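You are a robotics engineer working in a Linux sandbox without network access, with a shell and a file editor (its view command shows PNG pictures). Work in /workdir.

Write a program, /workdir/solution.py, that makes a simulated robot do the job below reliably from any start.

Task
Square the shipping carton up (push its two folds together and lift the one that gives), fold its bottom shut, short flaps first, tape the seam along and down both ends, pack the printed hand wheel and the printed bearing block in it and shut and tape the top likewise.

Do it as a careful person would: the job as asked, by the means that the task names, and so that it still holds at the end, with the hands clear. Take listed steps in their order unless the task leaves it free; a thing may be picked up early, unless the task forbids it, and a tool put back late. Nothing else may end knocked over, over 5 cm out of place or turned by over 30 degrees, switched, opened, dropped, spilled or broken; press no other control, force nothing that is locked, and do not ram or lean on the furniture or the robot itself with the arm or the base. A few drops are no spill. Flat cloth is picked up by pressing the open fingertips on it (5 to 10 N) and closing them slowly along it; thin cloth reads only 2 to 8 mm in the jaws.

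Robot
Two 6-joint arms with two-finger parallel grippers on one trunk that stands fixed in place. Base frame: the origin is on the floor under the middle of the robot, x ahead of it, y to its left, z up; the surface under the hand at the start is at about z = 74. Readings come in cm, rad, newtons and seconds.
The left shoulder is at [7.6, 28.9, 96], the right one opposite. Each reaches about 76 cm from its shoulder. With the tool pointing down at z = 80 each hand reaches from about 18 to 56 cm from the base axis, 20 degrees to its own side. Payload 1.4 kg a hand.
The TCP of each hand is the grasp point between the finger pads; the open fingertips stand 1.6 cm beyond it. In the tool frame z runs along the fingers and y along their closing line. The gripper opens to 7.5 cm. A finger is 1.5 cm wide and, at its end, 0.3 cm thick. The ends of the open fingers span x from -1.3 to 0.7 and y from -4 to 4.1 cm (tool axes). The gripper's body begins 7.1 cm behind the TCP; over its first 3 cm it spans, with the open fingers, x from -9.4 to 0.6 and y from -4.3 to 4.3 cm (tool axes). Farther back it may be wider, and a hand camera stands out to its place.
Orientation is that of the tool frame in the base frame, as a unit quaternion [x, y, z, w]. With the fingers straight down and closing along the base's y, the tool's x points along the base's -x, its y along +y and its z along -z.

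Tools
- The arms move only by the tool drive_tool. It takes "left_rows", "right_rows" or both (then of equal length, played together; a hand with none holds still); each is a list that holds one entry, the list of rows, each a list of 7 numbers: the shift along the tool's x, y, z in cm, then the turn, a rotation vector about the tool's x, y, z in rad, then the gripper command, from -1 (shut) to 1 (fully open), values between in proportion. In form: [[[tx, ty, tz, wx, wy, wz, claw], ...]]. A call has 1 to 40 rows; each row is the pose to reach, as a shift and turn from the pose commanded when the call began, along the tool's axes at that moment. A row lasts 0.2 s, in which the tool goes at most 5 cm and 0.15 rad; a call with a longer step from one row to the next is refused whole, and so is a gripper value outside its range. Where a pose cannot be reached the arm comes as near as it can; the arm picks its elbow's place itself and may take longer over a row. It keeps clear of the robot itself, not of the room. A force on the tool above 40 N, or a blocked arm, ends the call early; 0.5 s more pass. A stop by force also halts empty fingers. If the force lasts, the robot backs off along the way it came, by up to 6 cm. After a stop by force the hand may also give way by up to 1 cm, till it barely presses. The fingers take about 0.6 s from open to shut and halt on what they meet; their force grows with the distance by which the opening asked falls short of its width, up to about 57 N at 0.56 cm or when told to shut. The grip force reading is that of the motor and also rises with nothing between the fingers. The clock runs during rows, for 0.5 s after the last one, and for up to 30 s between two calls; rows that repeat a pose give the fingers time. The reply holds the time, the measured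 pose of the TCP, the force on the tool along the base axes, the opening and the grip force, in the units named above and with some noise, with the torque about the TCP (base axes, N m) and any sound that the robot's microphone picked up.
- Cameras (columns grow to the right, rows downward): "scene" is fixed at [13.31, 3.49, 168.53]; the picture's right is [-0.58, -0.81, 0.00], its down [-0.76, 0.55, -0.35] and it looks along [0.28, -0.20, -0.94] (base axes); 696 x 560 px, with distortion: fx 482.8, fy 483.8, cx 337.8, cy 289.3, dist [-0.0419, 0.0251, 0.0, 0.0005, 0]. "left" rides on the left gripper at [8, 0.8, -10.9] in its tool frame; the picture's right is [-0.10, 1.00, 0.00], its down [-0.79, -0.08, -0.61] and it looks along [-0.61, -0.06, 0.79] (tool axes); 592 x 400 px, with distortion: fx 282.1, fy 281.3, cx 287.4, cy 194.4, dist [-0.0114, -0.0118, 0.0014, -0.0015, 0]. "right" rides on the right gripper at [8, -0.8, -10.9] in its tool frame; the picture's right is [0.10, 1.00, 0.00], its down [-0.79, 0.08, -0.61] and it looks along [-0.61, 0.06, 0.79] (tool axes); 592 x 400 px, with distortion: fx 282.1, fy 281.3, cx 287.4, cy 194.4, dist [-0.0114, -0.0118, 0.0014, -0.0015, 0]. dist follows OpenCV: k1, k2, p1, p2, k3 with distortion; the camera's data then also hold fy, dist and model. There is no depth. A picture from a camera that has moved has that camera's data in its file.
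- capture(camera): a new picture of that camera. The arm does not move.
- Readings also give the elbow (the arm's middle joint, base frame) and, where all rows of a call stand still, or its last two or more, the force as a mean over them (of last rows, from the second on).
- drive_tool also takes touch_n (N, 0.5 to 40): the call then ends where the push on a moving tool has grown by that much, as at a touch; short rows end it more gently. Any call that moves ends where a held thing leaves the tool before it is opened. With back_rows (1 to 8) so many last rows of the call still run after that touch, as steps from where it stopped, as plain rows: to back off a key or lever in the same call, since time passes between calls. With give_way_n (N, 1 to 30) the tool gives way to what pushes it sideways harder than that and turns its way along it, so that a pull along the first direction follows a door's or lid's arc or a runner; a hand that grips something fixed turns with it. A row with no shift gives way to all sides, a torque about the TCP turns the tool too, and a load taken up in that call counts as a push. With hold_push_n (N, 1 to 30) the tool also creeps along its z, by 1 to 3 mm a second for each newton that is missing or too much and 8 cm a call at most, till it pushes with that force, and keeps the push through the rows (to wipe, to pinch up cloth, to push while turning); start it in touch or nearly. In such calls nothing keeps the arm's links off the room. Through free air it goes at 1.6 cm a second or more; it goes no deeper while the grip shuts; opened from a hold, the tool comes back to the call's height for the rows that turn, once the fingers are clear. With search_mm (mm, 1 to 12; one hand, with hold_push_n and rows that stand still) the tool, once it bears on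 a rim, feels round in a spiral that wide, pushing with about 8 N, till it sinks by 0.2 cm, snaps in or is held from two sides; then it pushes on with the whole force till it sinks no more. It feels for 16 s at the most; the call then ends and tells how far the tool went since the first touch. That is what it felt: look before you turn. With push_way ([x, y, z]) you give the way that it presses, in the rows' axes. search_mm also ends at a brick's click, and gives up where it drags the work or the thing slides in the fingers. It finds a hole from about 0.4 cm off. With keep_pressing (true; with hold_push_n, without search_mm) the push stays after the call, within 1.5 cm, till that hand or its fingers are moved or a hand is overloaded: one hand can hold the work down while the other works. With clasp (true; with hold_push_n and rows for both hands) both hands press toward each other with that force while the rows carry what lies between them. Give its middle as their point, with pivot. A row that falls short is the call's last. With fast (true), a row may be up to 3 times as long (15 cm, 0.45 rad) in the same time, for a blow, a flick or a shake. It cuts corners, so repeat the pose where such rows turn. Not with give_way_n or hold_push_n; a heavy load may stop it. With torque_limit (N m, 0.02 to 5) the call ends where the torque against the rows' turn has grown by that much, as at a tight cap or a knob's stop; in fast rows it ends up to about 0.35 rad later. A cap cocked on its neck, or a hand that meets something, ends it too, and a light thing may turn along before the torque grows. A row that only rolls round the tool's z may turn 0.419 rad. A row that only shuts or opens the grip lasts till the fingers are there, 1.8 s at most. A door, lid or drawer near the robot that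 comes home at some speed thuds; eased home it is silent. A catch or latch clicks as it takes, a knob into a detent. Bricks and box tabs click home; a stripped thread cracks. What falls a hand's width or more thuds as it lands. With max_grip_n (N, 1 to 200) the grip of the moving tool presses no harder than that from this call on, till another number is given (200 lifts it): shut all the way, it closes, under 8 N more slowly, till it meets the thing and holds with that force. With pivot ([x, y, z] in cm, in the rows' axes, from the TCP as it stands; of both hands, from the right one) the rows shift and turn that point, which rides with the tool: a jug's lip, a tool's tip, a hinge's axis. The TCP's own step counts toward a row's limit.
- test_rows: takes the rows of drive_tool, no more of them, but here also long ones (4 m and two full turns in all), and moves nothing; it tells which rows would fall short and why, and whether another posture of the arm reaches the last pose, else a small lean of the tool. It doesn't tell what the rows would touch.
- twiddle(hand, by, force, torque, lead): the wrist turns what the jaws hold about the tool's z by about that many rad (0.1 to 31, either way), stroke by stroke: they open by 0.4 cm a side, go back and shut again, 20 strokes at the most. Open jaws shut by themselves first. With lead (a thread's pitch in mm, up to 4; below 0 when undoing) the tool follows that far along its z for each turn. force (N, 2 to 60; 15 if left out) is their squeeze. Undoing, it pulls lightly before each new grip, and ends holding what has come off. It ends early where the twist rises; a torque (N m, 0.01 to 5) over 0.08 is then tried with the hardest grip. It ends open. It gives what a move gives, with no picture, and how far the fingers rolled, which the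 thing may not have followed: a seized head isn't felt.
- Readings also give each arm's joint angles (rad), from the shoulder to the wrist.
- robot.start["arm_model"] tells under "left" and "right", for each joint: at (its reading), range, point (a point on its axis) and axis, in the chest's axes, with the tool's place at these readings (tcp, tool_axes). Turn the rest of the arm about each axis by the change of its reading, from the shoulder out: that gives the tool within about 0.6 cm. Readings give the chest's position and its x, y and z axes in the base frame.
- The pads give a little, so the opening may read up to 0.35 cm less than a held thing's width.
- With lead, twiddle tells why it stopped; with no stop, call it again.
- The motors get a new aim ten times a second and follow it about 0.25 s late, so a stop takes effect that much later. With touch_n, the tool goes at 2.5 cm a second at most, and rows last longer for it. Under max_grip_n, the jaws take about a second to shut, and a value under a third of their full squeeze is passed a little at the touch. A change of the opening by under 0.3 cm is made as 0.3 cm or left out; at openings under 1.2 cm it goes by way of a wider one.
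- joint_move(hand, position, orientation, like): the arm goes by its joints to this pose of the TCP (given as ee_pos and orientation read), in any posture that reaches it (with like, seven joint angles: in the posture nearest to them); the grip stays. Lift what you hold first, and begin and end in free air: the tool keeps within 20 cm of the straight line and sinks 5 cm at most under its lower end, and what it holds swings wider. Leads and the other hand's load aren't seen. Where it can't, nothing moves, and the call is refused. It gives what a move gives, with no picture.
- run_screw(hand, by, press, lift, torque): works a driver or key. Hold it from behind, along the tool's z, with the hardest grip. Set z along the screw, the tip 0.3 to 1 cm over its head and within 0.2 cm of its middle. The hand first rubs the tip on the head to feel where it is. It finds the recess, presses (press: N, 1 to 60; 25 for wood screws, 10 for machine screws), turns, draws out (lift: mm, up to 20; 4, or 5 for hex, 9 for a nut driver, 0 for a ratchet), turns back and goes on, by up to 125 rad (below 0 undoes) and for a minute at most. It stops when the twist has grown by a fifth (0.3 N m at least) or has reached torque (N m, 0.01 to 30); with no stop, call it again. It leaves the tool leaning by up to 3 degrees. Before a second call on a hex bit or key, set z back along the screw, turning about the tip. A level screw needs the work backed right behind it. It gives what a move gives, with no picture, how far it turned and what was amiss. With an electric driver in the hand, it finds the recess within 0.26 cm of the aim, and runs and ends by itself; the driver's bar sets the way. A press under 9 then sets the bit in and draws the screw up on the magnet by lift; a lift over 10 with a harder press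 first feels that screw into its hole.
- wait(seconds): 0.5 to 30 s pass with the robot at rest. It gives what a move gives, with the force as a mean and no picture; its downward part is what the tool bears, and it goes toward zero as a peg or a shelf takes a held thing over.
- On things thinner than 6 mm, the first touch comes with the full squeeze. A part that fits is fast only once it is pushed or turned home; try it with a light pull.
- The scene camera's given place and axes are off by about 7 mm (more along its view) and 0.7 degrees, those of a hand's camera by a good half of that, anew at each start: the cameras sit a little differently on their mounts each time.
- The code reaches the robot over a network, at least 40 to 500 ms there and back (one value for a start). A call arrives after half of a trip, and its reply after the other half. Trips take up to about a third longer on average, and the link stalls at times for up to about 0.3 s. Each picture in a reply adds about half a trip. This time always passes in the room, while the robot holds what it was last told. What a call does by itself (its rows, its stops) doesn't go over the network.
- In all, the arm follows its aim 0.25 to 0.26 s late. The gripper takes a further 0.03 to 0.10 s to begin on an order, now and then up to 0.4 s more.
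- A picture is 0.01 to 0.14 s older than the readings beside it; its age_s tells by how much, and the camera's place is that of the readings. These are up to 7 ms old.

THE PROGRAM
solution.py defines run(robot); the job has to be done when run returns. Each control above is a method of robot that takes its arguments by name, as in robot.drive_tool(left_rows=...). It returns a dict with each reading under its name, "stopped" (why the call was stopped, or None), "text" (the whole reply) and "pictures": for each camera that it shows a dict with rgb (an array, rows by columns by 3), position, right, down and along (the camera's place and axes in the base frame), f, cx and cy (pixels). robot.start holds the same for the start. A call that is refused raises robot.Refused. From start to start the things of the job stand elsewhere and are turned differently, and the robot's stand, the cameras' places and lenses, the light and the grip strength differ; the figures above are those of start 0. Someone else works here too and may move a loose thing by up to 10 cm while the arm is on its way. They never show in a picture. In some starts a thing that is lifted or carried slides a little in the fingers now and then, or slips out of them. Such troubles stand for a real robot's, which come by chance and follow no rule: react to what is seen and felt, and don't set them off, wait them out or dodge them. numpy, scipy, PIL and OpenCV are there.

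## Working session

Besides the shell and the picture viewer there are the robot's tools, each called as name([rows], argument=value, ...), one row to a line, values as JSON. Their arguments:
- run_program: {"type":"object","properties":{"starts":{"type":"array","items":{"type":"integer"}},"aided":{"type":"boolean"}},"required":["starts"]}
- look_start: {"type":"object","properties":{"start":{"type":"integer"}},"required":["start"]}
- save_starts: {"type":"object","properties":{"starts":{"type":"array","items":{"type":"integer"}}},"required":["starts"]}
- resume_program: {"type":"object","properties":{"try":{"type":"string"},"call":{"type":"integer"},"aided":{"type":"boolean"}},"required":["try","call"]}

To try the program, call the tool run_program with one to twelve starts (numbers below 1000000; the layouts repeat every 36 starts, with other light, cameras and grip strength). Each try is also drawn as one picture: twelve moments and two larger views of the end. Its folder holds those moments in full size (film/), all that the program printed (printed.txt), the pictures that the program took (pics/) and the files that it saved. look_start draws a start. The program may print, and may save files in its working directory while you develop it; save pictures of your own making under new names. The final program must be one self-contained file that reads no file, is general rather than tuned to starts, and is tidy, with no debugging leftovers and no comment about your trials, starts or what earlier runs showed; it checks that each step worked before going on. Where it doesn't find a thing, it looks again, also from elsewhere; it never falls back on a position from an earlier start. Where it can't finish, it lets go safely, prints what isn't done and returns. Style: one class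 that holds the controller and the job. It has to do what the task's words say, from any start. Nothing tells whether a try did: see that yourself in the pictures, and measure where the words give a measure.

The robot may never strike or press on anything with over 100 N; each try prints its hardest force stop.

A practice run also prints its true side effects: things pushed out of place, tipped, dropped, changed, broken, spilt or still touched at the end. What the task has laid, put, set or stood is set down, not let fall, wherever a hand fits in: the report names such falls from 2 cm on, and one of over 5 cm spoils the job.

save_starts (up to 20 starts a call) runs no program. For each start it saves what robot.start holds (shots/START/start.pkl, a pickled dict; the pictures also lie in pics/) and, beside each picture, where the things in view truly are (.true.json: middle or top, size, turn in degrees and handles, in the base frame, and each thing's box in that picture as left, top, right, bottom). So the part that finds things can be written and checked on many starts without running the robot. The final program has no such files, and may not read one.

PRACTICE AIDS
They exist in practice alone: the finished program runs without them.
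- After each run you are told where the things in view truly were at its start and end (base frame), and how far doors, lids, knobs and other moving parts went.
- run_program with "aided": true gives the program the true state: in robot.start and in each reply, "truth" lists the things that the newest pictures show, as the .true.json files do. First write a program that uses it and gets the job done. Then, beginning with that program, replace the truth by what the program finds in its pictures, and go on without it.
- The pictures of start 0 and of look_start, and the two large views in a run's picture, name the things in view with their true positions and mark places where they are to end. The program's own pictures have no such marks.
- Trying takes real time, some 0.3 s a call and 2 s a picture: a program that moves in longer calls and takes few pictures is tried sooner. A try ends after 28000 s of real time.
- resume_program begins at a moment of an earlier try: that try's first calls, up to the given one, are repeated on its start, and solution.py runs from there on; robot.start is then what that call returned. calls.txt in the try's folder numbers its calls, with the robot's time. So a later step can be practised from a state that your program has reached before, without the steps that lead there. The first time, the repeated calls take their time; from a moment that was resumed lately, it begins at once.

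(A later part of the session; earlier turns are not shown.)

```bash
cd /workdir && wc -l src/*.py dev/*.py && cat src/1_geo.py
```

```text
   250 src/1_geo.py
   178 src/2_ctrl.py
    54 src/3_see.py
   548 src/4_steps.py
   266 src/5_tape.py
   260 dev/base.py
    18 dev/build.py
    14 dev/cp.py
   162 dev/devx.py
    26 dev/dry.py
    92 dev/dry2.py
     8 dev/e1.py
    13 dev/e10.py
    22 dev/e11.py
    25 dev/e12.py
    23 dev/e13.py
    15 dev/e14.py
    30 dev/e15.py
    22 dev/e16.py
    33 dev/e17.py
    13 dev/e18.py
    32 dev/e19.py
    23 dev/e2.py
    27 dev/e20.py
    16 dev/e21.py
     9 dev/e2b.py
    17 dev/e2c.py
    18 dev/e2d.py
    21 dev/e3.py
    14 dev/e3b.py
    21 dev/e3c.py
    13 dev/e4.py
    22 dev/e5.py
    18 dev/e6.py
    16 dev/e7.py
    16 dev/e8.py
    15 dev/e9.py
     8 dev/ed.py
    23 dev/edges.py
     5 dev/env.py
     9 dev/film.py
    18 dev/last.py
    21 dev/lay.py
    19 dev/lg.py
    17 dev/mk.py
    11 dev/mont.py
   443 dev/old_steps_lean.py
    29 dev/s1.py
    20 dev/s2.py
    21 dev/s3.py
     9 dev/s4.py
    14 dev/top.py
    27 dev/x1.py
    17 dev/x2.py
  3081 total
"""Squares up a flat shipping carton, shuts and tapes its bottom, packs two printed parts and shuts and tapes the top.

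Lengths are in cm, forces in N, angles in degrees (joint angles in rad). A pose is (position, axes) in the base frame.
"""
import re
from collections import namedtuple
from itertools import product

import cv2
import numpy as np
from scipy.optimize import minimize
from scipy.spatial.transform import Rotation as Rot


def V(*numbers):
    return np.array(numbers, float)


def unit(v):
    return np.asarray(v, float) / np.linalg.norm(v)


def sin(angle):
    return np.sin(np.radians(angle))


def cos(angle):
    return np.cos(np.radians(angle))


def wrap(angle, period=360):
    return (angle + period / 2) % period - period / 2


def heading(angle):
    return V(cos(angle), sin(angle), 0)


def azimuth(v):
    return np.degrees(np.arctan2(v[1], v[0]))


def spin(axis, rad):
    """Rotation matrices about a coordinate axis, one for each angle."""
    i, j = (axis + 1) % 3, (axis + 2) % 3
    R = np.zeros(np.shape(rad) + (3, 3))
    R[..., axis, axis] = 1
    R[..., i, i] = R[..., j, j] = np.cos(rad)
    R[..., j, i] = np.sin(rad)
    R[..., i, j] = -R[..., j, i]
    return R


def Rx(angle):
    return spin(0, np.radians(angle))


def Ry(angle):
    return spin(1, np.radians(angle))


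def Rz(angle):
    return spin(2, np.radians(angle))


def frame(z, x):
    """Axes with this z, and with an x as near to the given one as can be."""
    z = unit(z)
    x = unit(x - z * (z @ x))
    return np.column_stack([x, np.cross(z, x), z])


def leaning(toward, tilt):
    """Fingers that point down and lean toward a level direction, with the camera under them."""
    return frame(toward * sin(tilt) - Z * cos(tilt), -toward)


def between(a, b, share):
    turn = Rot.from_matrix(a[1].T @ b[1]).as_rotvec()
    return a[0] + share * (b[0] - a[0]), a[1] @ Rot.from_rotvec(share * turn).as_matrix()


def apart(a, b):
    """Distance and angle (rad) between two poses."""
    return np.linalg.norm(a[0] - b[0]), np.arccos(np.clip((np.trace(a[1].T @ b[1]) - 1) / 2, -1, 1))


def box_distance(points, box):
    centre, R, half = box
    d = np.abs((points - centre) @ R) - half
    return np.linalg.norm(np.maximum(d, 0), axis=-1) + np.minimum(d.max(-1), 0)


X, Y, Z = np.eye(3)
DOWN = leaning(X, 0)
TABLE = 74.0

# The arms. The left one is the mirror image of the right one.
HANDS = ("left", "right")
SIDE = {"left": 1.0, "right": -1.0}
OTHER = {"left": "right", "right": "left"}
SHOULDER = V(6, -30, 96)
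LOW = V(-2.583, -1.536, 0.035, -1.536, 0.035, -2.059)
HIGH = V(3.019, 2.059, 3.054, 1.536, 3.107, 2.059)
STIFFNESS = V(296, 320, 320, 8.8, 8.8, 8.8)  # N m per rad, from the command to the true joint
FLEX = 0.25  # give that the readings don't show, as a share of that which they show
TIP = V(0, 0, 1.6)
TRUNK = (V(2, 0, 60), np.eye(3), V(15, 45, 29))
POST, POST_RADIUS = V(-6.4, 0), 5.5
# Balls (x, y, z, radius) that cover the upper arm, the forearm, the wrist, the hand and a shut finger.
BALLS = [np.array(balls, float) for balls in (
    [(0, 0, 7, 5), (0, 0, 13, 4.5), (0, 0, 19, 4.5), (0, 0, 26.4, 5.5)],
    [(4, 0, 5, 5), (10, 0, 6, 4), (15, 0, 6, 3.8), (20, 0, 6, 3.8), (24.5, 0, 6, 4.5)],
    [(3.7, 0, 3, 4.2), (7.4, 0, 0, 3.8), (7.4, 0, 6, 3.8)],
    [(-4.4, 0, -13.5, 3.4), (-4.4, 0, -10.3, 3.2), (-8.2, 0, -9, 2), (-1.5, 2.4, -7.5, 2.3), (-1.5, -2.4, -7.5, 2.3),
     (-4.5, 2.6, -7.5, 2.2), (-4.5, -2.6, -7.5, 2.2), (-7.4, 2.4, -7.2, 2.3), (-7.4, -2.4, -7.2, 2.3),
     (0.5, 0, -12.3, 1.5), (3, 0, -12.3, 1.5), (5.5, 0, -12.3, 1.5), (8.4, -0.8, -12.2, 2.2)],
    [(0, 0.2, 0.9, 0.8), (-0.4, 0.4, -0.7, 1.2), (-1.2, 0.7, -2.6, 1.7), (-1.2, 1.1, -5, 1.8), (-3.4, 1.1, -4.4, 1.8),
     (-6.6, 1.1, -5.9, 1.8)])]
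RADII = np.concatenate([balls[:, 3] for balls in BALLS + BALLS[-1:]])
CAMERA_BALL = sum(map(len, BALLS[:4])) - 1


def links(hand, q):
    """Frames of upper arm, forearm, wrist and tool for joint angles of shape (..., 6)."""
    q = np.moveaxis(np.asarray(q, float), -1, 0)
    R0 = spin(2, q[0])
    p1, R1 = SHOULDER + R0 @ V(2, 0, 0), R0 @ spin(1, q[1])
    p2, R2 = p1 + R1 @ V(0, 0, 26.4), R1 @ spin(1, q[2] - np.pi / 2)
    p3, R3 = p2 + R2 @ V(24.5, 0, 6), R2 @ spin(1, q[3])
    R4 = R3 @ spin(2, np.pi / 2 - q[4]) @ spin(0, q[5]) @ Ry(90)
    p4 = p3 + R3 @ V(7.4, 0, 0) + R4 @ V(4.4, 0, 16.63)
    mirror = V(1, -SIDE[hand], 1)
    return [(p * mirror, R * np.outer(mirror, mirror)) for p, R in ((p1, R1), (p2, R2), (p3, R3), (p4, R4))]


def forward(hand, q):
    return links(hand, q)[-1]


def inverse(hand, pose):
    """Joint angles for a pose, and the room (rad) that is left to their limits: below 0 it is out of reach."""
    mirror = V(1, -SIDE[hand], 1)
    p, R = pose[0] * mirror, pose[1] * np.outer(mirror, mirror)
    wrist = p - R @ V(4.4, 0, 16.63) - SHOULDER
    q1 = np.arctan2(wrist[1], wrist[0])
    A = spin(2, -q1) @ R
    yaw = np.arcsin(np.clip(A[1, 2], -1, 1))
    pitch = (np.arctan2(-A[2, 2], A[0, 2]) + np.pi / 2) % (2 * np.pi) - np.pi / 2
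    B = (spin(1, pitch) @ spin(2, yaw)).T @ A
    out, up = np.hypot(*wrist[:2]) - 2 - 7.4 * np.cos(pitch), wrist[2] + 7.4 * np.sin(pitch)
    upper, fore, span = 26.4, np.hypot(24.5, 6), np.hypot(out, up)
    bend = np.arccos(np.clip((span ** 2 - upper ** 2 - fore ** 2) / (2 * upper * fore), -1, 1))
    q2 = np.arctan2(out, up) - np.arctan2(fore * np.sin(bend), upper + fore * np.cos(bend))
    q3 = bend + np.arctan2(6, 24.5)
    q = V(q1, q2, q3, pitch - q2 - q3 + np.pi / 2, np.pi / 2 - yaw, np.arctan2(B[2, 1], B[1, 1]))
    return q, min((q - LOW).min(), (HIGH - q).min(), (upper + fore - span) / 10)


def pushing(hand, pose, *loads):
    """The command under which the soft arm rests at this pose and exerts the loads: (point in tool axes, force)."""
    q = inverse(hand, pose)[0]
    p, R = forward(hand, q + 1e-5 * np.vstack([np.zeros(6), np.eye(6)]))
    for point, force in loads:
        moved = p + R @ point
        q = q + (moved[1:] - moved[0]) @ force * 1e3 / STIFFNESS
    return forward(hand, q)


def touching(hand, place, R, force=(0, 0, 0), tip=TIP):
    """The command that puts the fingertips at a place, pushing with a force."""
    pose = (place - R @ tip, R)
    return pushing(hand, pose, (tip, force)) if np.any(force) and inverse(hand, pose)[1] > -0.1 else pose


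def arm_balls(hand, q, width, load=None):
    """Middles and radii of the balls that cover an arm and its load (balls in tool axes)."""
    mirror = V(1, -SIDE[hand], 1)
    finger = BALLS[4][:, :3] + V(0, width / 2, 0)
    tool = [BALLS[3][:, :3] * mirror, finger, finger * V(1, -1, 1)] + ([] if load is None else [load[:, :3]])
    local = [balls[:, :3] * mirror for balls in BALLS[:3]] + [np.vstack(tool)]
    middles = [p[..., None, :] + points @ np.swapaxes(R, -1, -2) for (p, R), points in zip(links(hand, q), local)]
    return np.concatenate(middles, -2), RADII if load is None else np.r_[RADII, load[:, 3]]


# The carton. Its axes run along the long walls, across them and from bottom to top. Shear is the angle between
# the walls; flaps are the angles of the bottom short, bottom long, top short and top long flaps (90 is shut).
Carton = namedtuple("Carton", "centre axes shear flaps")
LONG, SHORT, WALL, FLAP, BOARD = 10.68, 7.68, 4.8, 7.6, 0.35
CREASE = (19, 26)  # N cm that bend a short flap and a long one
LYING = np.column_stack([Y, Z, X])
BOTTOM_UP = np.column_stack([X, -Y, -Z])


def panels(carton):
    """Corners of the four walls and the eight flaps."""
    across = V(-cos(carton.shear), sin(carton.shear), 0)
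    posts = [LONG * a * X + SHORT * b * across for a, b in ((-1, -1), (1, -1), (1, 1), (-1, 1))]
    flaps = np.broadcast_to(np.reshape(carton.flaps, (2, -1))[:, [1, 0, -1, -2]], (2, 4))
    quads = []
    for k in range(4):
        a, b = posts[k], posts[(k + 1) % 4]
        along, half = unit(b - a), WALL - 0.4 * (k % 2)
        quads.append([a - half * Z, b - half * Z, b + half * Z, a + half * Z])
        for end, angle in zip((-Z, Z), flaps[:, k]):
            c, d = a + 0.3 * along + half * end, b - 0.3 * along + half * end
            out = FLAP * (cos(angle) * end + sin(angle) * np.cross(Z, along))
            quads.append([c, d, d + out, c + out])
    return carton.centre + np.array(quads) @ carton.axes.T


def resting(place, axes, shear, flaps):
    """A carton that rests on the table."""
    carton = Carton(V(place[0], place[1], 0), axes, shear, V(*flaps))
    return carton._replace(centre=carton.centre + Z * (TABLE + BOARD / 2 - panels(carton)[..., 2].min()))


def carton_box(carton):
    local = (panels(carton).reshape(-1, 3) - carton.centre) @ carton.axes
    low, high = local.min(0) - BOARD / 2, local.max(0) + BOARD / 2
    return carton.centre + carton.axes @ (low + high) / 2, carton.axes, (high - low) / 2


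# Loose things lie at a middle and a yaw. The gun's axes run to its nose, to the left of that and up as it lies.
Thing = namedtuple("Thing", "centre yaw")
PARTS = ("block", "wheel")
SIZE = {"block": V(7.2, 2.8, 3.4), "wheel": V(5.1, 5.1, 3.0), "gun": V(30.7, 12.5, 5.8)}
GUN_BALLS = np.array([(3.6, 0.75, 0, 6), (-13, -1.85, 0, 3), (-9, -1.85, 0, 3), (-4.5, -1.85, 0, 3),
                      (10.3, -2.5, 0, 3), (13.6, -4, 1.4, 2.2), (13.6, -4, -1.4, 2.2)])
GUN_GRIP = V(-6.5, -1.85, -0.5)
GUN_HOLD = Ry(-10) @ DOWN @ Rz(180)  # the tool's axes in the gun's while taping
GUN_WEIGHT, GUN_MIDDLE = 4.3, V(1.5, 0, 0)
ROLLER, ROLLER_RADIUS = V(14.15, -5.05, 0), 1.2
REACH = LONG + 2.2  # from the carton's middle to the roller on an end wall
# The roller's outermost places (along, beside and over the seam) and the gun's pitch there.
FAR_WAY = ((7.5, -14, -3, 86), (15, 0, -3, 88), (13, 0, -5.2, 88), (13.5, 0, 3, 86), (7.6, 0, 1.2, 82))
NEAR_WAY = ((-7.7, 0, 1.2, 48), (-14.5, 0, -1, 36), (-13, 0, -5.2, 36))
ASIDE = (0, 0.8, -0.8, 1.5, -1.5)  # where to try beside the seam if the tape doesn't take


def thing_balls(name, thing):
    balls = {"gun": GUN_BALLS, "wheel": np.array([(0, 0, -0.5, 2.8)]),
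             "block": np.array([(-2, 0, -0.5, 2.1), (0, 0, 0, 2), (2, 0, -0.5, 2.1)])}[name]
    return np.column_stack([thing.centre + balls[:, :3] @ Rz(thing.yaw).T, balls[:, 3]])


class Trouble(Exception):
    """A step did not go as it should."""
```

```bash
cd /workdir && cat src/2_ctrl.py src/3_see.py
```

```text
class Job:
    def __init__(self, robot):
        self.robot, self.now = robot, robot.start
        self.aim = {hand: self.reading(hand) for hand in HANDS}
        self.width = {hand: 7.5 for hand in HANDS}
        self.load = {hand: None for hand in HANDS}
        self.random = np.random.default_rng(0)
        self.heard = ""
        self.edge, self.side = 20.0, 30.0  # the table's near and left edges
        self.foot, self.end = 55.0, 30.0  # the leaflet's foot and its left end
        self.carton, self.things, self.gun_home, self.stands = None, {}, None, {}
        self.trim, self.offset = np.zeros(3), np.zeros(3)  # of the roller: command against reading, reading against truth

    # ---------------------------------------------------------------- controller

    def reading(self, hand):
        return V(*self.now[hand + "_ee_pos"]), Rot.from_quat(self.now[hand + "_orientation"]).as_matrix()

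    def joints(self, hand):
        """Joint angles, with the give that the motors don't read."""
        read, told = inverse(hand, self.reading(hand))[0], inverse(hand, self.aim[hand])[0]
        return read + FLEX * np.clip(read - told, -0.3, 0.3)

    def pose(self, hand):
        return forward(hand, self.joints(hand))

    def tip(self, hand):
        p, R = self.pose(hand)
        return p + R @ TIP

    def play(self, rows, **options):
        """Drives the hands through rows of (pose, opening)."""
        if any(inverse(hand, pose)[1] < -0.02 for hand in rows for pose, _ in rows[hand]):
            raise Trouble("a pose is out of reach")
        self.heard = ""
        for first in range(0, max(map(len, rows.values())), 40):
            batch = {hand: rows[hand][first:first + 40] for hand in rows}
            call = {}
            for hand in batch:
                p0, R0 = self.aim[hand]
                call[hand + "_rows"] = [[
                    [*map(float, R0.T @ (p - p0)), *map(float, Rot.from_matrix(R0.T @ R).as_rotvec()),
                     float(np.clip(width / 3.75 - 1, -1, 1))] for (p, R), width in batch[hand]]]
            self.now = self.robot.drive_tool(**call, **options)
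            self.heard += "".join(line for line in self.now["text"].split("\n") if "heard" in line)
            missed = [float(cm) + 10 * float(rad) for cm, rad in re.findall(r"short by (\S+) cm and (\S+) rad", self.now["text"])]
            cut_short = self.now["stopped"] or max(missed, default=0) > 2.5 and "a pose was out of reach"
            for hand in batch:
                self.aim[hand] = self.reading(hand) if cut_short else batch[hand][-1][0]
                self.width[hand] = batch[hand][-1][1]
            if cut_short:
                raise Trouble(cut_short)

    def follow(self, ways, speed=2.0, turn=0.11, hold=1, **options):
        """Moves the hands in step along straight lines. A way is a list of poses, each with an opening or without."""
        last = {hand: (*self.aim[hand], self.width[hand]) for hand in ways}
        rows = {hand: [] for hand in ways}
        for stops in zip(*ways.values()):
            goal = {hand: (*stop, last[hand][2])[:3] for hand, stop in zip(ways, stops)}
            count = max(1, *[int(np.ceil(max(apart(last[hand], goal[hand]) / V(speed, turn)))) for hand in ways])
            for hand, share in product(ways, np.arange(1, count + 1) / count):
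                width = last[hand][2] + share * (goal[hand][2] - last[hand][2])
                rows[hand].append((between(last[hand], goal[hand], share), width))
            last = goal
        self.play({hand: row + row[-1:] * hold for hand, row in rows.items()}, **options)

    def touch(self, hand, goal, lead=1.0):
        """Moves a hand toward a goal in short steps. Tells whether it met something after the lead, in which the
        joints' friction builds up."""
        start = self.aim[hand]
        way, length = unit(goal[0] - start[0]), np.linalg.norm(goal[0] - start[0])
        free = None
        for gone in np.arange(lead, length + 0.2, 0.35):
            self.follow({hand: [between(start, goal, gone / length)]}, speed=0.5, hold=2)
            push = -V(*self.now[hand + "_wrist_force"]) @ way
            free = min(push, 4) if free is None else free
            if push > max(free, 0) + 3.2:
                return True
        return False

    def shifted(self, hand, shift):
        return self.aim[hand][0] + shift, self.aim[hand][1]

    def grip(self, width, *hands, force=200):
        self.play({hand: [(self.aim[hand], width)] * 5 for hand in hands}, max_grip_n=force)
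        return min(self.now[hand + "_width"] for hand in hands)

    def wait(self, seconds):
        self.now = self.robot.wait(seconds=seconds)

    # ---------------------------------------------------------------- free moves

    def clearance(self, hand, q, width=None, without=(), other=None):
        """Room between an arm at these joint angles and everything else; other is the other arm's joint angles."""
        middles, radii = arm_balls(hand, q, self.width[hand] if width is None else width, self.load[hand])
        slope = unit(V(1, 0, -0.5))
        room = [np.where(middles[..., 0] > self.edge - radii, middles[..., 2] - TABLE, 99),
                np.max([(V(self.foot, 0, TABLE) - middles) @ slope, middles[..., 2] - 101, middles[..., 1] - self.end], 0),
                np.where(np.arange(len(radii)) < 4, 99, box_distance(middles, TRUNK)),
                np.linalg.norm(middles[..., :2] - POST, axis=-1) - POST_RADIUS]
        if self.carton and "carton" not in without:
            room.append(box_distance(middles, carton_box(self.carton)))
        balls = [thing_balls(name, thing) for name, thing in self.things.items() if name not in without]
        for ball in balls:
            room.append((np.linalg.norm(middles[..., None, :] - ball[:, :3], axis=-1) - ball[:, 3]).min(-1))
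        if "arm" not in without:
            second = OTHER[hand]
            there, sizes = arm_balls(second, self.joints(second) if other is None else other, self.width[second],
                                     self.load[second])
            room.append((np.linalg.norm(middles[..., None, :] - there[..., None, :, :], axis=-1) - sizes).min(-1) - 1)
        body = np.linalg.norm(middles[..., None, 12:, :] - middles[..., :6, None, :], axis=-1) - radii[:6, None]
        stretch = (middles[..., 10, 0] - 6) * np.cos(q[..., 0]) - (SIDE[hand] * middles[..., 10, 1] - 30) * np.sin(q[..., 0])
        return np.min([(np.min(room, 0) - radii).min(-1), (body - radii[12:]).min((-1, -2)) + 1.5, stretch - 8], 0)

    def route(self, hand, start, goal, other):
        """Joint angles from start to goal, closely spaced: a straight line, bowed so that it keeps clear of everything."""
        ends = self.clearance(hand, np.array([start, goal]), other=other) - 0.2

        def path(bows, step):
            share = np.linspace(0, 1, int(np.abs(goal - start).max() / step) + 8)[:, None]
            return start + share * (goal - start) + np.sin(np.pi * share * V(1, 2)) @ np.reshape(bows, (-1, 2, 6))

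        def lack(q, margin, growth):
            need = np.min([room + growth * np.abs(q - end).max(-1) for room, end in zip(ends, (start, goal))], 0)
            beyond = np.maximum(LOW + 0.01 - q, q - HIGH + 0.01).max(-1)
            return np.maximum(np.minimum(need, margin) - self.clearance(hand, q, other=other), 0) + 30 * np.maximum(beyond, 0)

        def cost(bows):
            q = path(bows, 0.12)
            middles = arm_balls(hand, q, self.width[hand], self.load[hand])[0][..., 12:, :]
            length = np.linalg.norm(np.diff(middles, axis=1), axis=-1).sum(1).mean(-1)
            return length + 0.5 * middles[..., -1, 2].max(1) + 8 * (lack(q, 3, 15) ** 2).sum(1)

        def slope(bows):
            costs = cost(bows + np.vstack([np.zeros(12), 0.005 * np.eye(12)]))
            return costs[0], (costs[1:] - costs[0]) / 0.005
        if lack(path(np.zeros(12), 0.04), 3, 15).max() < 0.3:
            return path(np.zeros(12), 0.04)[0]
        for spread, margin in ((0, 2), (0.2, 2), (0.35, 1.2), (0.5, 1.2), (0.35, 0.3), (0.7, 0.3), (0.7, 0)):
            tries = self.random.normal(0, spread, (60 if spread else 1, 12)) * np.repeat((1, 0.4), 6)
            bows = minimize(slope, tries[np.argmin(cost(tries))], jac=True, method="L-BFGS-B", options={"maxfun": 25}).x
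            if lack(path(bows, 0.04), margin, 3 * margin).max() < 0.3:
                return np.clip(path(bows, 0.04)[0], LOW, HIGH)
        raise Trouble("there is no free way for the " + hand + " arm")

    def travel(self, goals, speed=4.0):
        """Takes the hands through free air to their goals: poses, each with an opening or without."""
        if any(inverse(hand, goal)[1] < 0 for hand, goal in goals.items()):
            raise Trouble("a pose is out of reach")
        at = {hand: np.clip(inverse(hand, self.aim[hand])[0], LOW + 0.01, HIGH - 0.01) for hand in HANDS}
        ends = {hand: inverse(hand, goal)[0] for hand, goal in goals.items()}
        order = sorted(goals, key=lambda hand: -min(3, self.clearance(hand, ends[hand], other=at[OTHER[hand]])))
        rows, steps = {}, {}
        for hand in order:
            q = self.route(hand, at[hand], ends[hand], at[OTHER[hand]])
            at[hand] = ends[hand]
            poses = list(zip(*forward(hand, q)))
            effort = np.cumsum([0] + [max(apart(a, b) / V(speed, speed / 32)) + 1e-9 for a, b in zip(poses, poses[1:])])
            marks = np.linspace(0, effort[-1], int(effort[-1]) + 2)[1:]
            steps[hand] = np.column_stack([np.interp(marks, effort, joint) for joint in q.T])
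        count = max(map(len, steps.values()))
        padded = {hand: np.vstack([q] + [q[-1:]] * (count - len(q))) for hand, q in steps.items()}
        together = len(goals) == 2 and self.clearance("left", padded["left"], other=padded["right"]).min() >= min(
            2, self.clearance("left", padded["left"][[0, -1]], other=padded["right"][[0, -1]]).min() - 0.3)
        for hand in order:
            rows[hand] = [(pose, self.width[hand]) for pose in zip(*forward(hand, (padded if together else steps)[hand]))]
            rows[hand] += [(rows[hand][-1][0], (*goals[hand], self.width[hand])[2])]
        for group in [order] if together else [[hand] for hand in order]:
            self.play({hand: rows[hand] for hand in group})

    def ease(self, hand, poses, width=None, without=("carton", "arm")):
        """How well an arm gets to these poses: at 1 it has room to spare, under 0 it can't."""
        solved = [inverse(hand, pose) for pose in poses]
        reach = min(room for _, room in solved) / 0.15
        if reach < 0:
            return reach - 1
        return min(reach, (self.clearance(hand, np.array([q for q, _ in solved]), width, without).min() + 0.8) / 0.8, 1)

    # ---------------------------------------------------------------- seeing

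    def sight(self, hand, q, targets):
        """Room between an arm and the scene camera's lines of sight to the targets."""
        middles, radii = arm_balls(hand, q, self.width[hand], self.load[hand])
        eye = V(*self.robot.start["pictures"]["scene"]["position"]) if self.eye is None else self.eye
        rays = (targets - eye) / np.linalg.norm(targets - eye, axis=1)[:, None]
        offset = middles - eye
        off_line = np.sqrt(np.maximum((offset ** 2).sum(-1)[..., None] - np.maximum(offset @ rays.T, 0) ** 2, 0))
        return (off_line.min(-1) - radii).min(-1)

    def look(self, targets=None):
        """Takes the arms out of the view of the targets and gives the scene camera's picture."""
        if targets is None:
            targets = panels(self.carton).reshape(-1, 3)
        goals = {}
        for hand in HANDS:
            now = self.joints(hand)
            if self.sight(hand, now, targets) > 1.5:
                continue
            poses = [(V(6, 30 * SIDE[hand], height) + reach * heading(SIDE[hand] * swing),
                      Rz(SIDE[hand] * swing) @ leaning(X, tilt))
                     for swing, reach, height, tilt in product(range(-15, 106, 15), (24, 32, 42), (86, 98), (0, 30))]
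            poses = [pose for pose in poses if inverse(hand, pose)[1] > 0.1]
            q = np.array([inverse(hand, pose)[0] for pose in poses])
            merit = (np.minimum(self.sight(hand, q, targets), 4) + 10 * np.minimum(self.clearance(hand, q, without=("arm",)) - 4, 0)
                     - np.abs(q - now).max(1) - 0.3 * np.abs(q - now).sum(1))
            goals[hand] = poses[np.argmax(merit)]
        if goals:
            self.travel(goals)
        return self.capture("scene")

    def capture(self, camera):
        self.now = {**self.now, **self.robot.capture(camera=camera)}
        return self.now["pictures"][camera]


    def show_fingers(self, hand):
        """Holds the shut fingertips between the scene camera and the flat carton, across the line of sight."""
        options = []
        for aside, way, tilt in product((6, 0), range(-90, 91, 15), (30, 42, 55)):
            behind = self.carton.centre + SIDE[hand] * aside * self.carton.axes[:, 0] * np.sign(self.carton.axes[1, 0])
            ray = unit(behind - self.eye)
            R = leaning(heading(way), tilt)
            pose = (behind + ray * 6 / ray[2] - R @ TIP, R)
            q, reach = inverse(hand, pose)
            if reach > 0.15 and self.clearance(hand, q, 0, ("arm",)) > 2:
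                ahead = pose[0] + R @ TIP + 3 * unit(R[:, 2] - ray * (ray @ R[:, 2]))
                options.append((min(self.sight(hand, q, ahead[None]), 2) - 3 * max(R[:, 2] @ ray, 0.4) + aside / 30, pose))
        self.give_room(hand)
        self.travel({hand: (*max(options, key=lambda option: option[0])[1], 0)})
        self.grip(0, hand)
        return self.capture("scene")
```

```bash
cd /workdir && sed -n 1,290p src/4_steps.py
```

```text
    # ---------------------------------------------------------------- the wheel and the block

    def grasps(self, name, thing, most_tilt=50):
        """Poses from which to take a part, the most upright first."""
        found = []
        yaws = [(thing.yaw + flip + skew, abs(skew)) for flip in (0, 180) for skew in (0, -20, 20)]
        for (yaw, skew), pitch, roll, along in product(
                yaws if name == "block" else [(yaw, 0) for yaw in range(-150, 151, 15)],
                (0, 15, -15, 30, -30, 40, 48), (0, 12, -12), (0, -2.2) if name == "block" else (0,)):
            tilt = np.hypot(pitch, roll)
            if tilt <= most_tilt:
                place = thing.centre * V(1, 1, 0) + (TABLE + 0.9 + abs(roll) / 20) * Z
                place = place + along * heading(thing.yaw) * np.sign(cos(yaw - thing.yaw))
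                R = Rz(yaw) @ Ry(-pitch) @ Rx(roll) @ DOWN
                place = place + (R[:, 2] * V(1, 1, 0)) * 0.8
                cost = abs(pitch) + 2 * abs(roll) + skew - 8 * along + (name == "wheel") * abs(yaw) / 30
                found.append((cost, (place - R @ TIP, R)))
        return [pose for _, pose in sorted(found, key=lambda grasp: grasp[0])]

    def best_grasp(self, name, then, most_tilt=50):
        """The hand and the pose for taking a part, such that then(hand, grip) finds a way on; or None."""
        thing, best = self.things[name], (0, None)
        for pose, hand in product(self.grasps(name, thing, most_tilt), HANDS):
            if inverse(hand, pose)[1] > 0.02:
                ease = self.ease(hand, [pose, self.above(pose)], 7.5, (name, "arm"))
                if ease > best[0]:
                    ease = min(ease, then(hand, self.in_hand(thing, pose))[0])
                best = max(best, (ease, (hand, pose)), key=lambda option: option[0])
                if ease >= 0.7:
                    break
        return best[1]

    @staticmethod
    def in_hand(thing, pose):
        """A thing's middle and axes in the tool's axes."""
        return pose[1].T @ (thing.centre - pose[0]), pose[1].T @ Rz(thing.yaw)

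    def placing(self, hand, name, grip, spot):
        """Ease and pose for setting a part down at a spot."""
        middle, axes = grip
        radial = azimuth(spot - SHOULDER * V(1, -SIDE[hand], 1)) - azimuth(axes[1]) + 90
        options = []
        for off in (0, -25, 25, -50, 50):
            R = Rz(radial + off) @ axes.T
            down = (spot + 0.2 * Z - R @ middle, R)
            options.append((self.ease(hand, [down, self.above(down)], 7, (name, "arm")) - abs(off) / 500, down))
        return max(options, key=lambda option: option[0])

    @staticmethod
    def above(pose, height=6):
        return pose[0] + height * unit(Z - pose[1][:, 2]), pose[1]

    def pick(self, name, then, most_tilt=50):
        """Takes a part. Gives the hand and how it holds the part."""
        for _ in range(4):
            grasp = self.best_grasp(name, then, most_tilt)
            if grasp is None:
                raise Trouble("the " + name + " is out of reach")
            hand, pose = grasp
            self.give_room(hand)
            self.travel({hand: (*self.above(pose), 7.5)})
            planned = self.things[name]
            thing = self.things[name] = self.see_close(hand, name)
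            turned = wrap(thing.yaw - planned.yaw, 180) if name == "block" else 0
            pose = (thing.centre + Rz(turned) @ (pose[0] - planned.centre), Rz(turned) @ pose[1])
            if np.linalg.norm(thing.centre - planned.centre) > 2.5 or abs(turned) > 20 or inverse(hand, pose)[1] < 0:
                continue
            self.follow({hand: [self.above(pose, 4), pose]}, speed=1.5)
            held = self.grip(0, hand, force=25) > 0.6
            if held:
                del self.things[name]
                self.load[hand] = np.array([[*self.in_hand(thing, pose)[0], 1.2]])
                self.follow({hand: [self.above(pose)]})
                return hand, self.in_hand(thing, pose)
            self.follow({hand: [(*pose, 7.5), self.above(pose)]})
        raise Trouble("the " + name + " could not be gripped")

    def give_room(self, hand):
        """Takes the other arm out of this one's way."""
        other = OTHER[hand]
        if SIDE[other] * self.aim[other][0][1] < 35:
            self.travel({other: (V(30, 48 * SIDE[other], 97), Rz(35 * SIDE[other]) @ DOWN)})

    def free_spot(self, name, outlines, hands):
        """The best place for a part outside these outlines and near to these hands, and how much better it is."""
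        spots = np.array([self.things[name].centre] + [
            (x, y, TABLE + SIZE[name][2] / 2) for x in np.arange(self.edge + 3.5, 62, 1)
            for y in np.arange(self.side - 3.5, -35, -1) if x < self.foot - 4 or y > self.end + 6])
        hulls = [cv2.convexHull(np.float32(outline[..., :2]).reshape(-1, 2)) for outline in outlines + [panels(self.carton)]]
        room = np.array([min(-cv2.pointPolygonTest(hull, tuple(spot[:2]), True) for hull in hulls) for spot in spots])
        room -= SIZE[name][0] / 2
        for ball in np.vstack([thing_balls(other, thing) for other, thing in self.things.items() if other != name]):
            room[1:] = np.minimum(room[1:], np.linalg.norm(spots[1:] - ball[:3], axis=1) - ball[3] - 3.5)
        far = sum(np.maximum(np.hypot(spots[:, 0] - 6, spots[:, 1] - 30 * SIDE[hand]) - 54, 0) for hand in hands)
        brink = np.maximum(5.5 - np.minimum(spots[:, 0] - self.edge, self.side - spots[:, 1]), 0)
        merit = np.minimum(room, 2.5) - 0.25 * (far + np.maximum(29 - spots[:, 0], 0)) - 0.3 * brink
        best = 1 + np.argmax((merit - 0.01 * np.linalg.norm(spots - spots[0], axis=1))[1:])
        return spots[best], merit[best] - merit[0]

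    def store(self, name, spot):
        hand, grip = self.pick(name, lambda hand, grip: self.placing(hand, name, grip, spot))
        load, self.load[hand] = self.load[hand], None
        pose = self.placing(hand, name, grip, spot)[1]
        self.load[hand] = load
        self.travel({hand: self.above(pose)}, speed=3)
        self.follow({hand: [pose]}, speed=1.2)
        self.let_go(hand, name)
        self.things[name] = Thing(spot, azimuth(pose[1] @ grip[1][:, 0]))
        self.follow({hand: [self.above(pose)]}, hold=0)

    def let_go(self, hand, name):
        if self.now[hand + "_width"] < 0.6:
            raise Trouble("the " + name + " slipped out")
        self.grip(min(self.now[hand + "_width"] + 1.6, 7.5), hand)
        self.load[hand] = None

    def clear_away(self, outlines):
        """Moves the parts that lie within these outlines or far off."""
        for name in sorted(set(PARTS) & set(self.things), key=lambda part: -self.things[part].centre[0]):
            spot, gain = self.free_spot(name, outlines, ("left",))
            if gain > 1.3:
                self.store(name, spot)

    def packing(self, hand, name, grip):
        """Ease and poses for setting a part on the carton's floor: the block along one long wall, the wheel along the other."""
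        middle, axes = grip
        centre, along = self.carton.centre * V(1, 1, 0), heading(self.long_axis())
        aside = np.cross(Z, along) * (-1 if name == "block" else 1)
        options = []
        for pitch in (0, 8, 15, 20):
            R = leaning(along, pitch)
            tilted = Rot.from_rotvec(np.cross(aside, Z) * np.radians(11)).as_matrix() @ R
            height = TABLE + 2 * BOARD + 0.3 + np.abs((tilted @ axes)[2]) @ SIZE[name] / 2 - (tilted @ middle)[2]
            place = centre + (0.19 * pitch - 0.2) * along
            poses = [(place + (TABLE + 22) * Z, leaning(along, pitch + 12)), (place + (TABLE + 13) * Z, R),
                     (place + aside * (3.2 if name == "block" else 2.2) + height * Z, tilted)]
            level = np.degrees(np.arccos(min((R @ axes)[2, 2], 1)))
            options.append((self.ease(hand, poses, 3.0, ("carton", "arm", name)) - pitch / 200 - level / 150, poses))
        return max(options, key=lambda option: option[0])

    def pack(self, name):
        def then(hand, grip):
            return self.packing(hand, name, grip)
        if not self.best_grasp(name, then, 33):
            self.store(name, self.free_spot(name, [], HANDS)[0])
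        hand, grip = self.pick(name, then, 33)
        poses = then(hand, grip)[1]
        self.travel({hand: poses[0]}, speed=3)
        self.follow({hand: poses[1:]}, speed=1.2)
        self.let_go(hand, name)
        self.follow({hand: poses[1::-1]}, hold=0)

    # ---------------------------------------------------------------- the flat carton

    def plan_stands(self):
        """Chooses where the carton stands to be taped, bottom up and top up: a place and a yaw for each."""
        found, things, self.things = self.carton, self.things, {}
        self.load["right"] = self.gun_load(GUN_HOLD, GUN_GRIP)
        least = min(max(self.gun_pose(self.gun_home, DOWN)[0][1] + 29, -15), self.side - 12)
        for top in (False, True):
            def stand(x, y, yaw):
                self.carton = resting((x, y), Rz(yaw) @ (np.eye(3) if top else BOTTOM_UP), 90, (90, 90, 90 * top, 0))
            options, best = [], (-99, None)
            for x, y, yaw in product(max(self.edge + 11.5, 39) + np.arange(0, 7, 1.5),
                                     np.arange(least, min(6, self.side - 11), 2), range(-40, -10, 3)):
                stand(x, y, yaw)
                q, reach = self.gun_joints(FAR_WAY + NEAR_WAY)
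                room = self.clearance("right", q, 2.2, ("carton", "arm")).min()
                options.append((min(room, 12 * reach - 1, 2) - (0.01 if top else 0.1) * y + 0.02 * yaw - 0.05 * x, x, y, yaw))
            for merit, x, y, yaw in sorted(options, reverse=True):
                if merit > best[0]:
                    stand(x, y, yaw)
                    ease = min(self.flap_press()[0], self.anchor_press()[0])
                    stand(x, y, yaw - 5)
                    ease = min(ease, self.fold_way("left", True)[0] + 0.5) if merit + 2 * ease - 2 > best[0] else ease
                    best = max(best, (merit + 2 * ease - 2, (V(x, y, 0), yaw)), key=lambda option: option[0])
            self.stands[top] = best[1]
        self.carton, self.things, self.load["right"] = found, things, None

    def work_room(self):
        """The outlines that the standing carton takes until the parts are packed."""
        (stand, yaw), place = self.stands[False], self.square_place()
        states = [(place, 90, 45), (place, 90, 90), (place, 61, 140), (self.pack_place(), 0, 90)]
        states += [(place + f * (stand - place), 90 + f * wrap(yaw - 90, 180), 90) for f in (0.25, 0.5, 0.75, 1)]
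        return [panels(resting(at, Rz(turn) @ BOTTOM_UP, shear, (0, 0, 0, 0))) for at, turn, shear in states]

    def flat_way(self):
        """Places and yaws through which the flat carton slides to where it can be squared."""
        gun = thing_balls("gun", self.things["gun"])
        start, yaw = self.carton.centre, azimuth(self.carton.axes[:, 2])

        def gun_room(place, turn):
            R = Rz(turn) @ self.fold_grip("right", 0)
            tip = place * V(1, 1, 0) - (LONG + SHORT + 1.5) * heading(turn + 90) + TABLE * Z
            middles, radii = arm_balls("right", inverse("right", (tip - R @ TIP, R))[0], 0)
            return (np.linalg.norm(middles[:, None] - gun[:, :3], axis=-1) - gun[:, 3] - radii[:, None]).min()
        end = V(min(max(45.5, self.edge + 12), self.foot - 14), min(self.side - 30, -17), start[2])
        while gun_room(end, 0) < 2 and end[1] < self.side - 22.5:
            end[1] += 0.5
        if (abs(yaw) < 7 and -1.5 < start[0] - end[0] < 3.5 and -2 < start[1] - end[1] < 4 and start[1] < self.side - 21.5
                and gun_room(start, yaw) > min(0.5, gun_room(end, 0) - 1)):
            return [(start, yaw)]
        best = (-99, None)
        for bulge in product((0, -3, -6, -9), (0, 3, 6)):
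            way = [(start + f * (end - start) + sin(180 * f) * V(*bulge, 0), (1 - f) * yaw) for f in np.linspace(0, 1, 9)]
            room = 2.0
            for place, turn in way[1:-1]:
                box = (place + 2.5 * Z, Rz(turn), V(12.4, 18.3, 3))
                room = min(room, (box_distance(gun[:, :3], box) - gun[:, 3]).min(), place[0] - self.edge - 9,
                           self.foot - place[0] - np.abs(box[1][0]) @ box[2])
            best = max(best, (room - 0.1 * np.linalg.norm(bulge), way), key=lambda option: option[0])
        return best[1]

    def make_room(self, way):
        outlines = [panels(resting(place, Rz(yaw) @ LYING, 2, (0, 0, 0, 0))) for place, yaw in way]
        place, yaw = way[-1]
        hand = place + np.array(list(product((-2, 3), (18, 23), [0]))) @ Rz(yaw).T
        self.clear_away(outlines + [hand] + self.work_room())

    def slide(self):
        for _ in range(5):
            way = self.flat_way()
            self.make_room(way)
            if len(way) == 1:
                return
            self.slide_along(way)

    def slide_along(self, way):
        """Presses on the flat carton with both hands and slides it through places and yaws."""
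        yaw = way[0][1]
        spot = heading(90 - np.clip(yaw / 2, -45, 45)) * (12 if abs(yaw) > 45 else 15)

        def presses(hand, back, tilt):
            tips = np.array([(place + Rz(turn) @ (SIDE[hand] * spot - back * X)) * V(1, 1, 0) for place, turn in way])
            drags = [unit(b - a + 1e-6) for a, b in zip(tips, tips[1:])]
            stops = [(tips[0], 4, 0 * Z), (tips[0], 0.5, 0 * Z), (tips[0], -0.3, -4 * Z),
                     *[(tip + 0.5 * drag, -0.3, 2 * drag - 4 * Z) for tip, drag in zip(tips[1:], drags)],
                     (tips[-1], 0.3, 0 * Z), (tips[-1], 4, 0 * Z)]
            return [(*touching(hand, tip + (TABLE + 0.9 + height) * Z,
                               leaning(unit(tip - V(6, 30 * SIDE[hand], 0)), tilt), force), 0) for tip, height, force in stops]
        ways = {hand: max([(self.ease(hand, presses(hand, back, tilt), 0) - back / 30 - tilt / 300, presses(hand, back, tilt))
                           for back, tilt in product((0, 4) if abs(yaw) < 45 else (0,), (15, 28, 40))],
                          key=lambda option: option[0])[1] for hand in HANDS}
        self.travel({hand: ways[hand][0] for hand in HANDS})
        if not self.moved():
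            self.follow({hand: ways[hand][1:-2] for hand in HANDS}, speed=1.2, hold=2)
            self.follow({hand: ways[hand][-2:] for hand in HANDS}, speed=1.2, hold=0)
            self.carton = resting(way[-1][0], LYING, self.carton.shear, self.carton.flaps)
            self.see_carton()

    def fold_grip(self, hand, yaw, tilt=35):
        """The tool's axes for pushing on a fold of the lying carton."""
        return Rz(yaw) @ Rx(-SIDE[hand] * tilt) @ Ry(-15 * (hand == "right")) @ DOWN

    def at_fold(self, hand, place, force=(0, 0, 0), tilt=35):
        """The command that puts the shut fingertips at a place beside the lying carton."""
        return (*touching(hand, place, self.fold_grip(hand, azimuth(self.carton.axes[:, 2]), tilt), force), 0)

    def set_on_table(self, hand, place):
        """Lowers the fingertips to a place on the table. Gives the place at which the hand feels it."""
        if not self.touch(hand, self.at_fold(hand, place - 1.5 * Z), 2.8):
            raise Trouble("the " + hand + " hand does not find the table")
        return self.tip(hand)

    def open_up(self):
        height = 0.8
        for _ in range(8):
            height += self.open_flat(height)
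            self.see_carton()
            if self.carton.shear > 30:
                return
            self.slide()
        raise Trouble("the carton does not open")

    def open_flat(self, height):
        """Pushes the two folds together, lifts the right one and carries it over the top. The right fingertips have
        to meet the fold at the height of its crease: gives how much higher to try next."""
        left, middle = self.carton.axes[:, 0], self.carton.centre * V(1, 1, 0) + TABLE * Z
        places = {hand: middle + SIDE[hand] * (LONG + SHORT + 1.6) * left for hand in HANDS}
        self.travel({hand: self.at_fold(hand, places[hand] + 4.5 * Z) for hand in HANDS})
        if self.moved():
            return 0
        corner, fold = (self.set_on_table(hand, places[hand]) for hand in HANDS)
        fold, start = fold + height * Z, fold
        self.follow({"left": [self.at_fold("left", corner, -3 * Z)], "right": [self.at_fold("right", fold + 0.3 * Z)]})
        for way in np.arange(0.35, 5.5, 0.35):
            self.follow({"right": [self.at_fold("right", fold + way * left)]}, hold=2)
            met = way > 1 and V(*self.now["right_wrist_force"]) @ left < -4
            if met:
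                break
```

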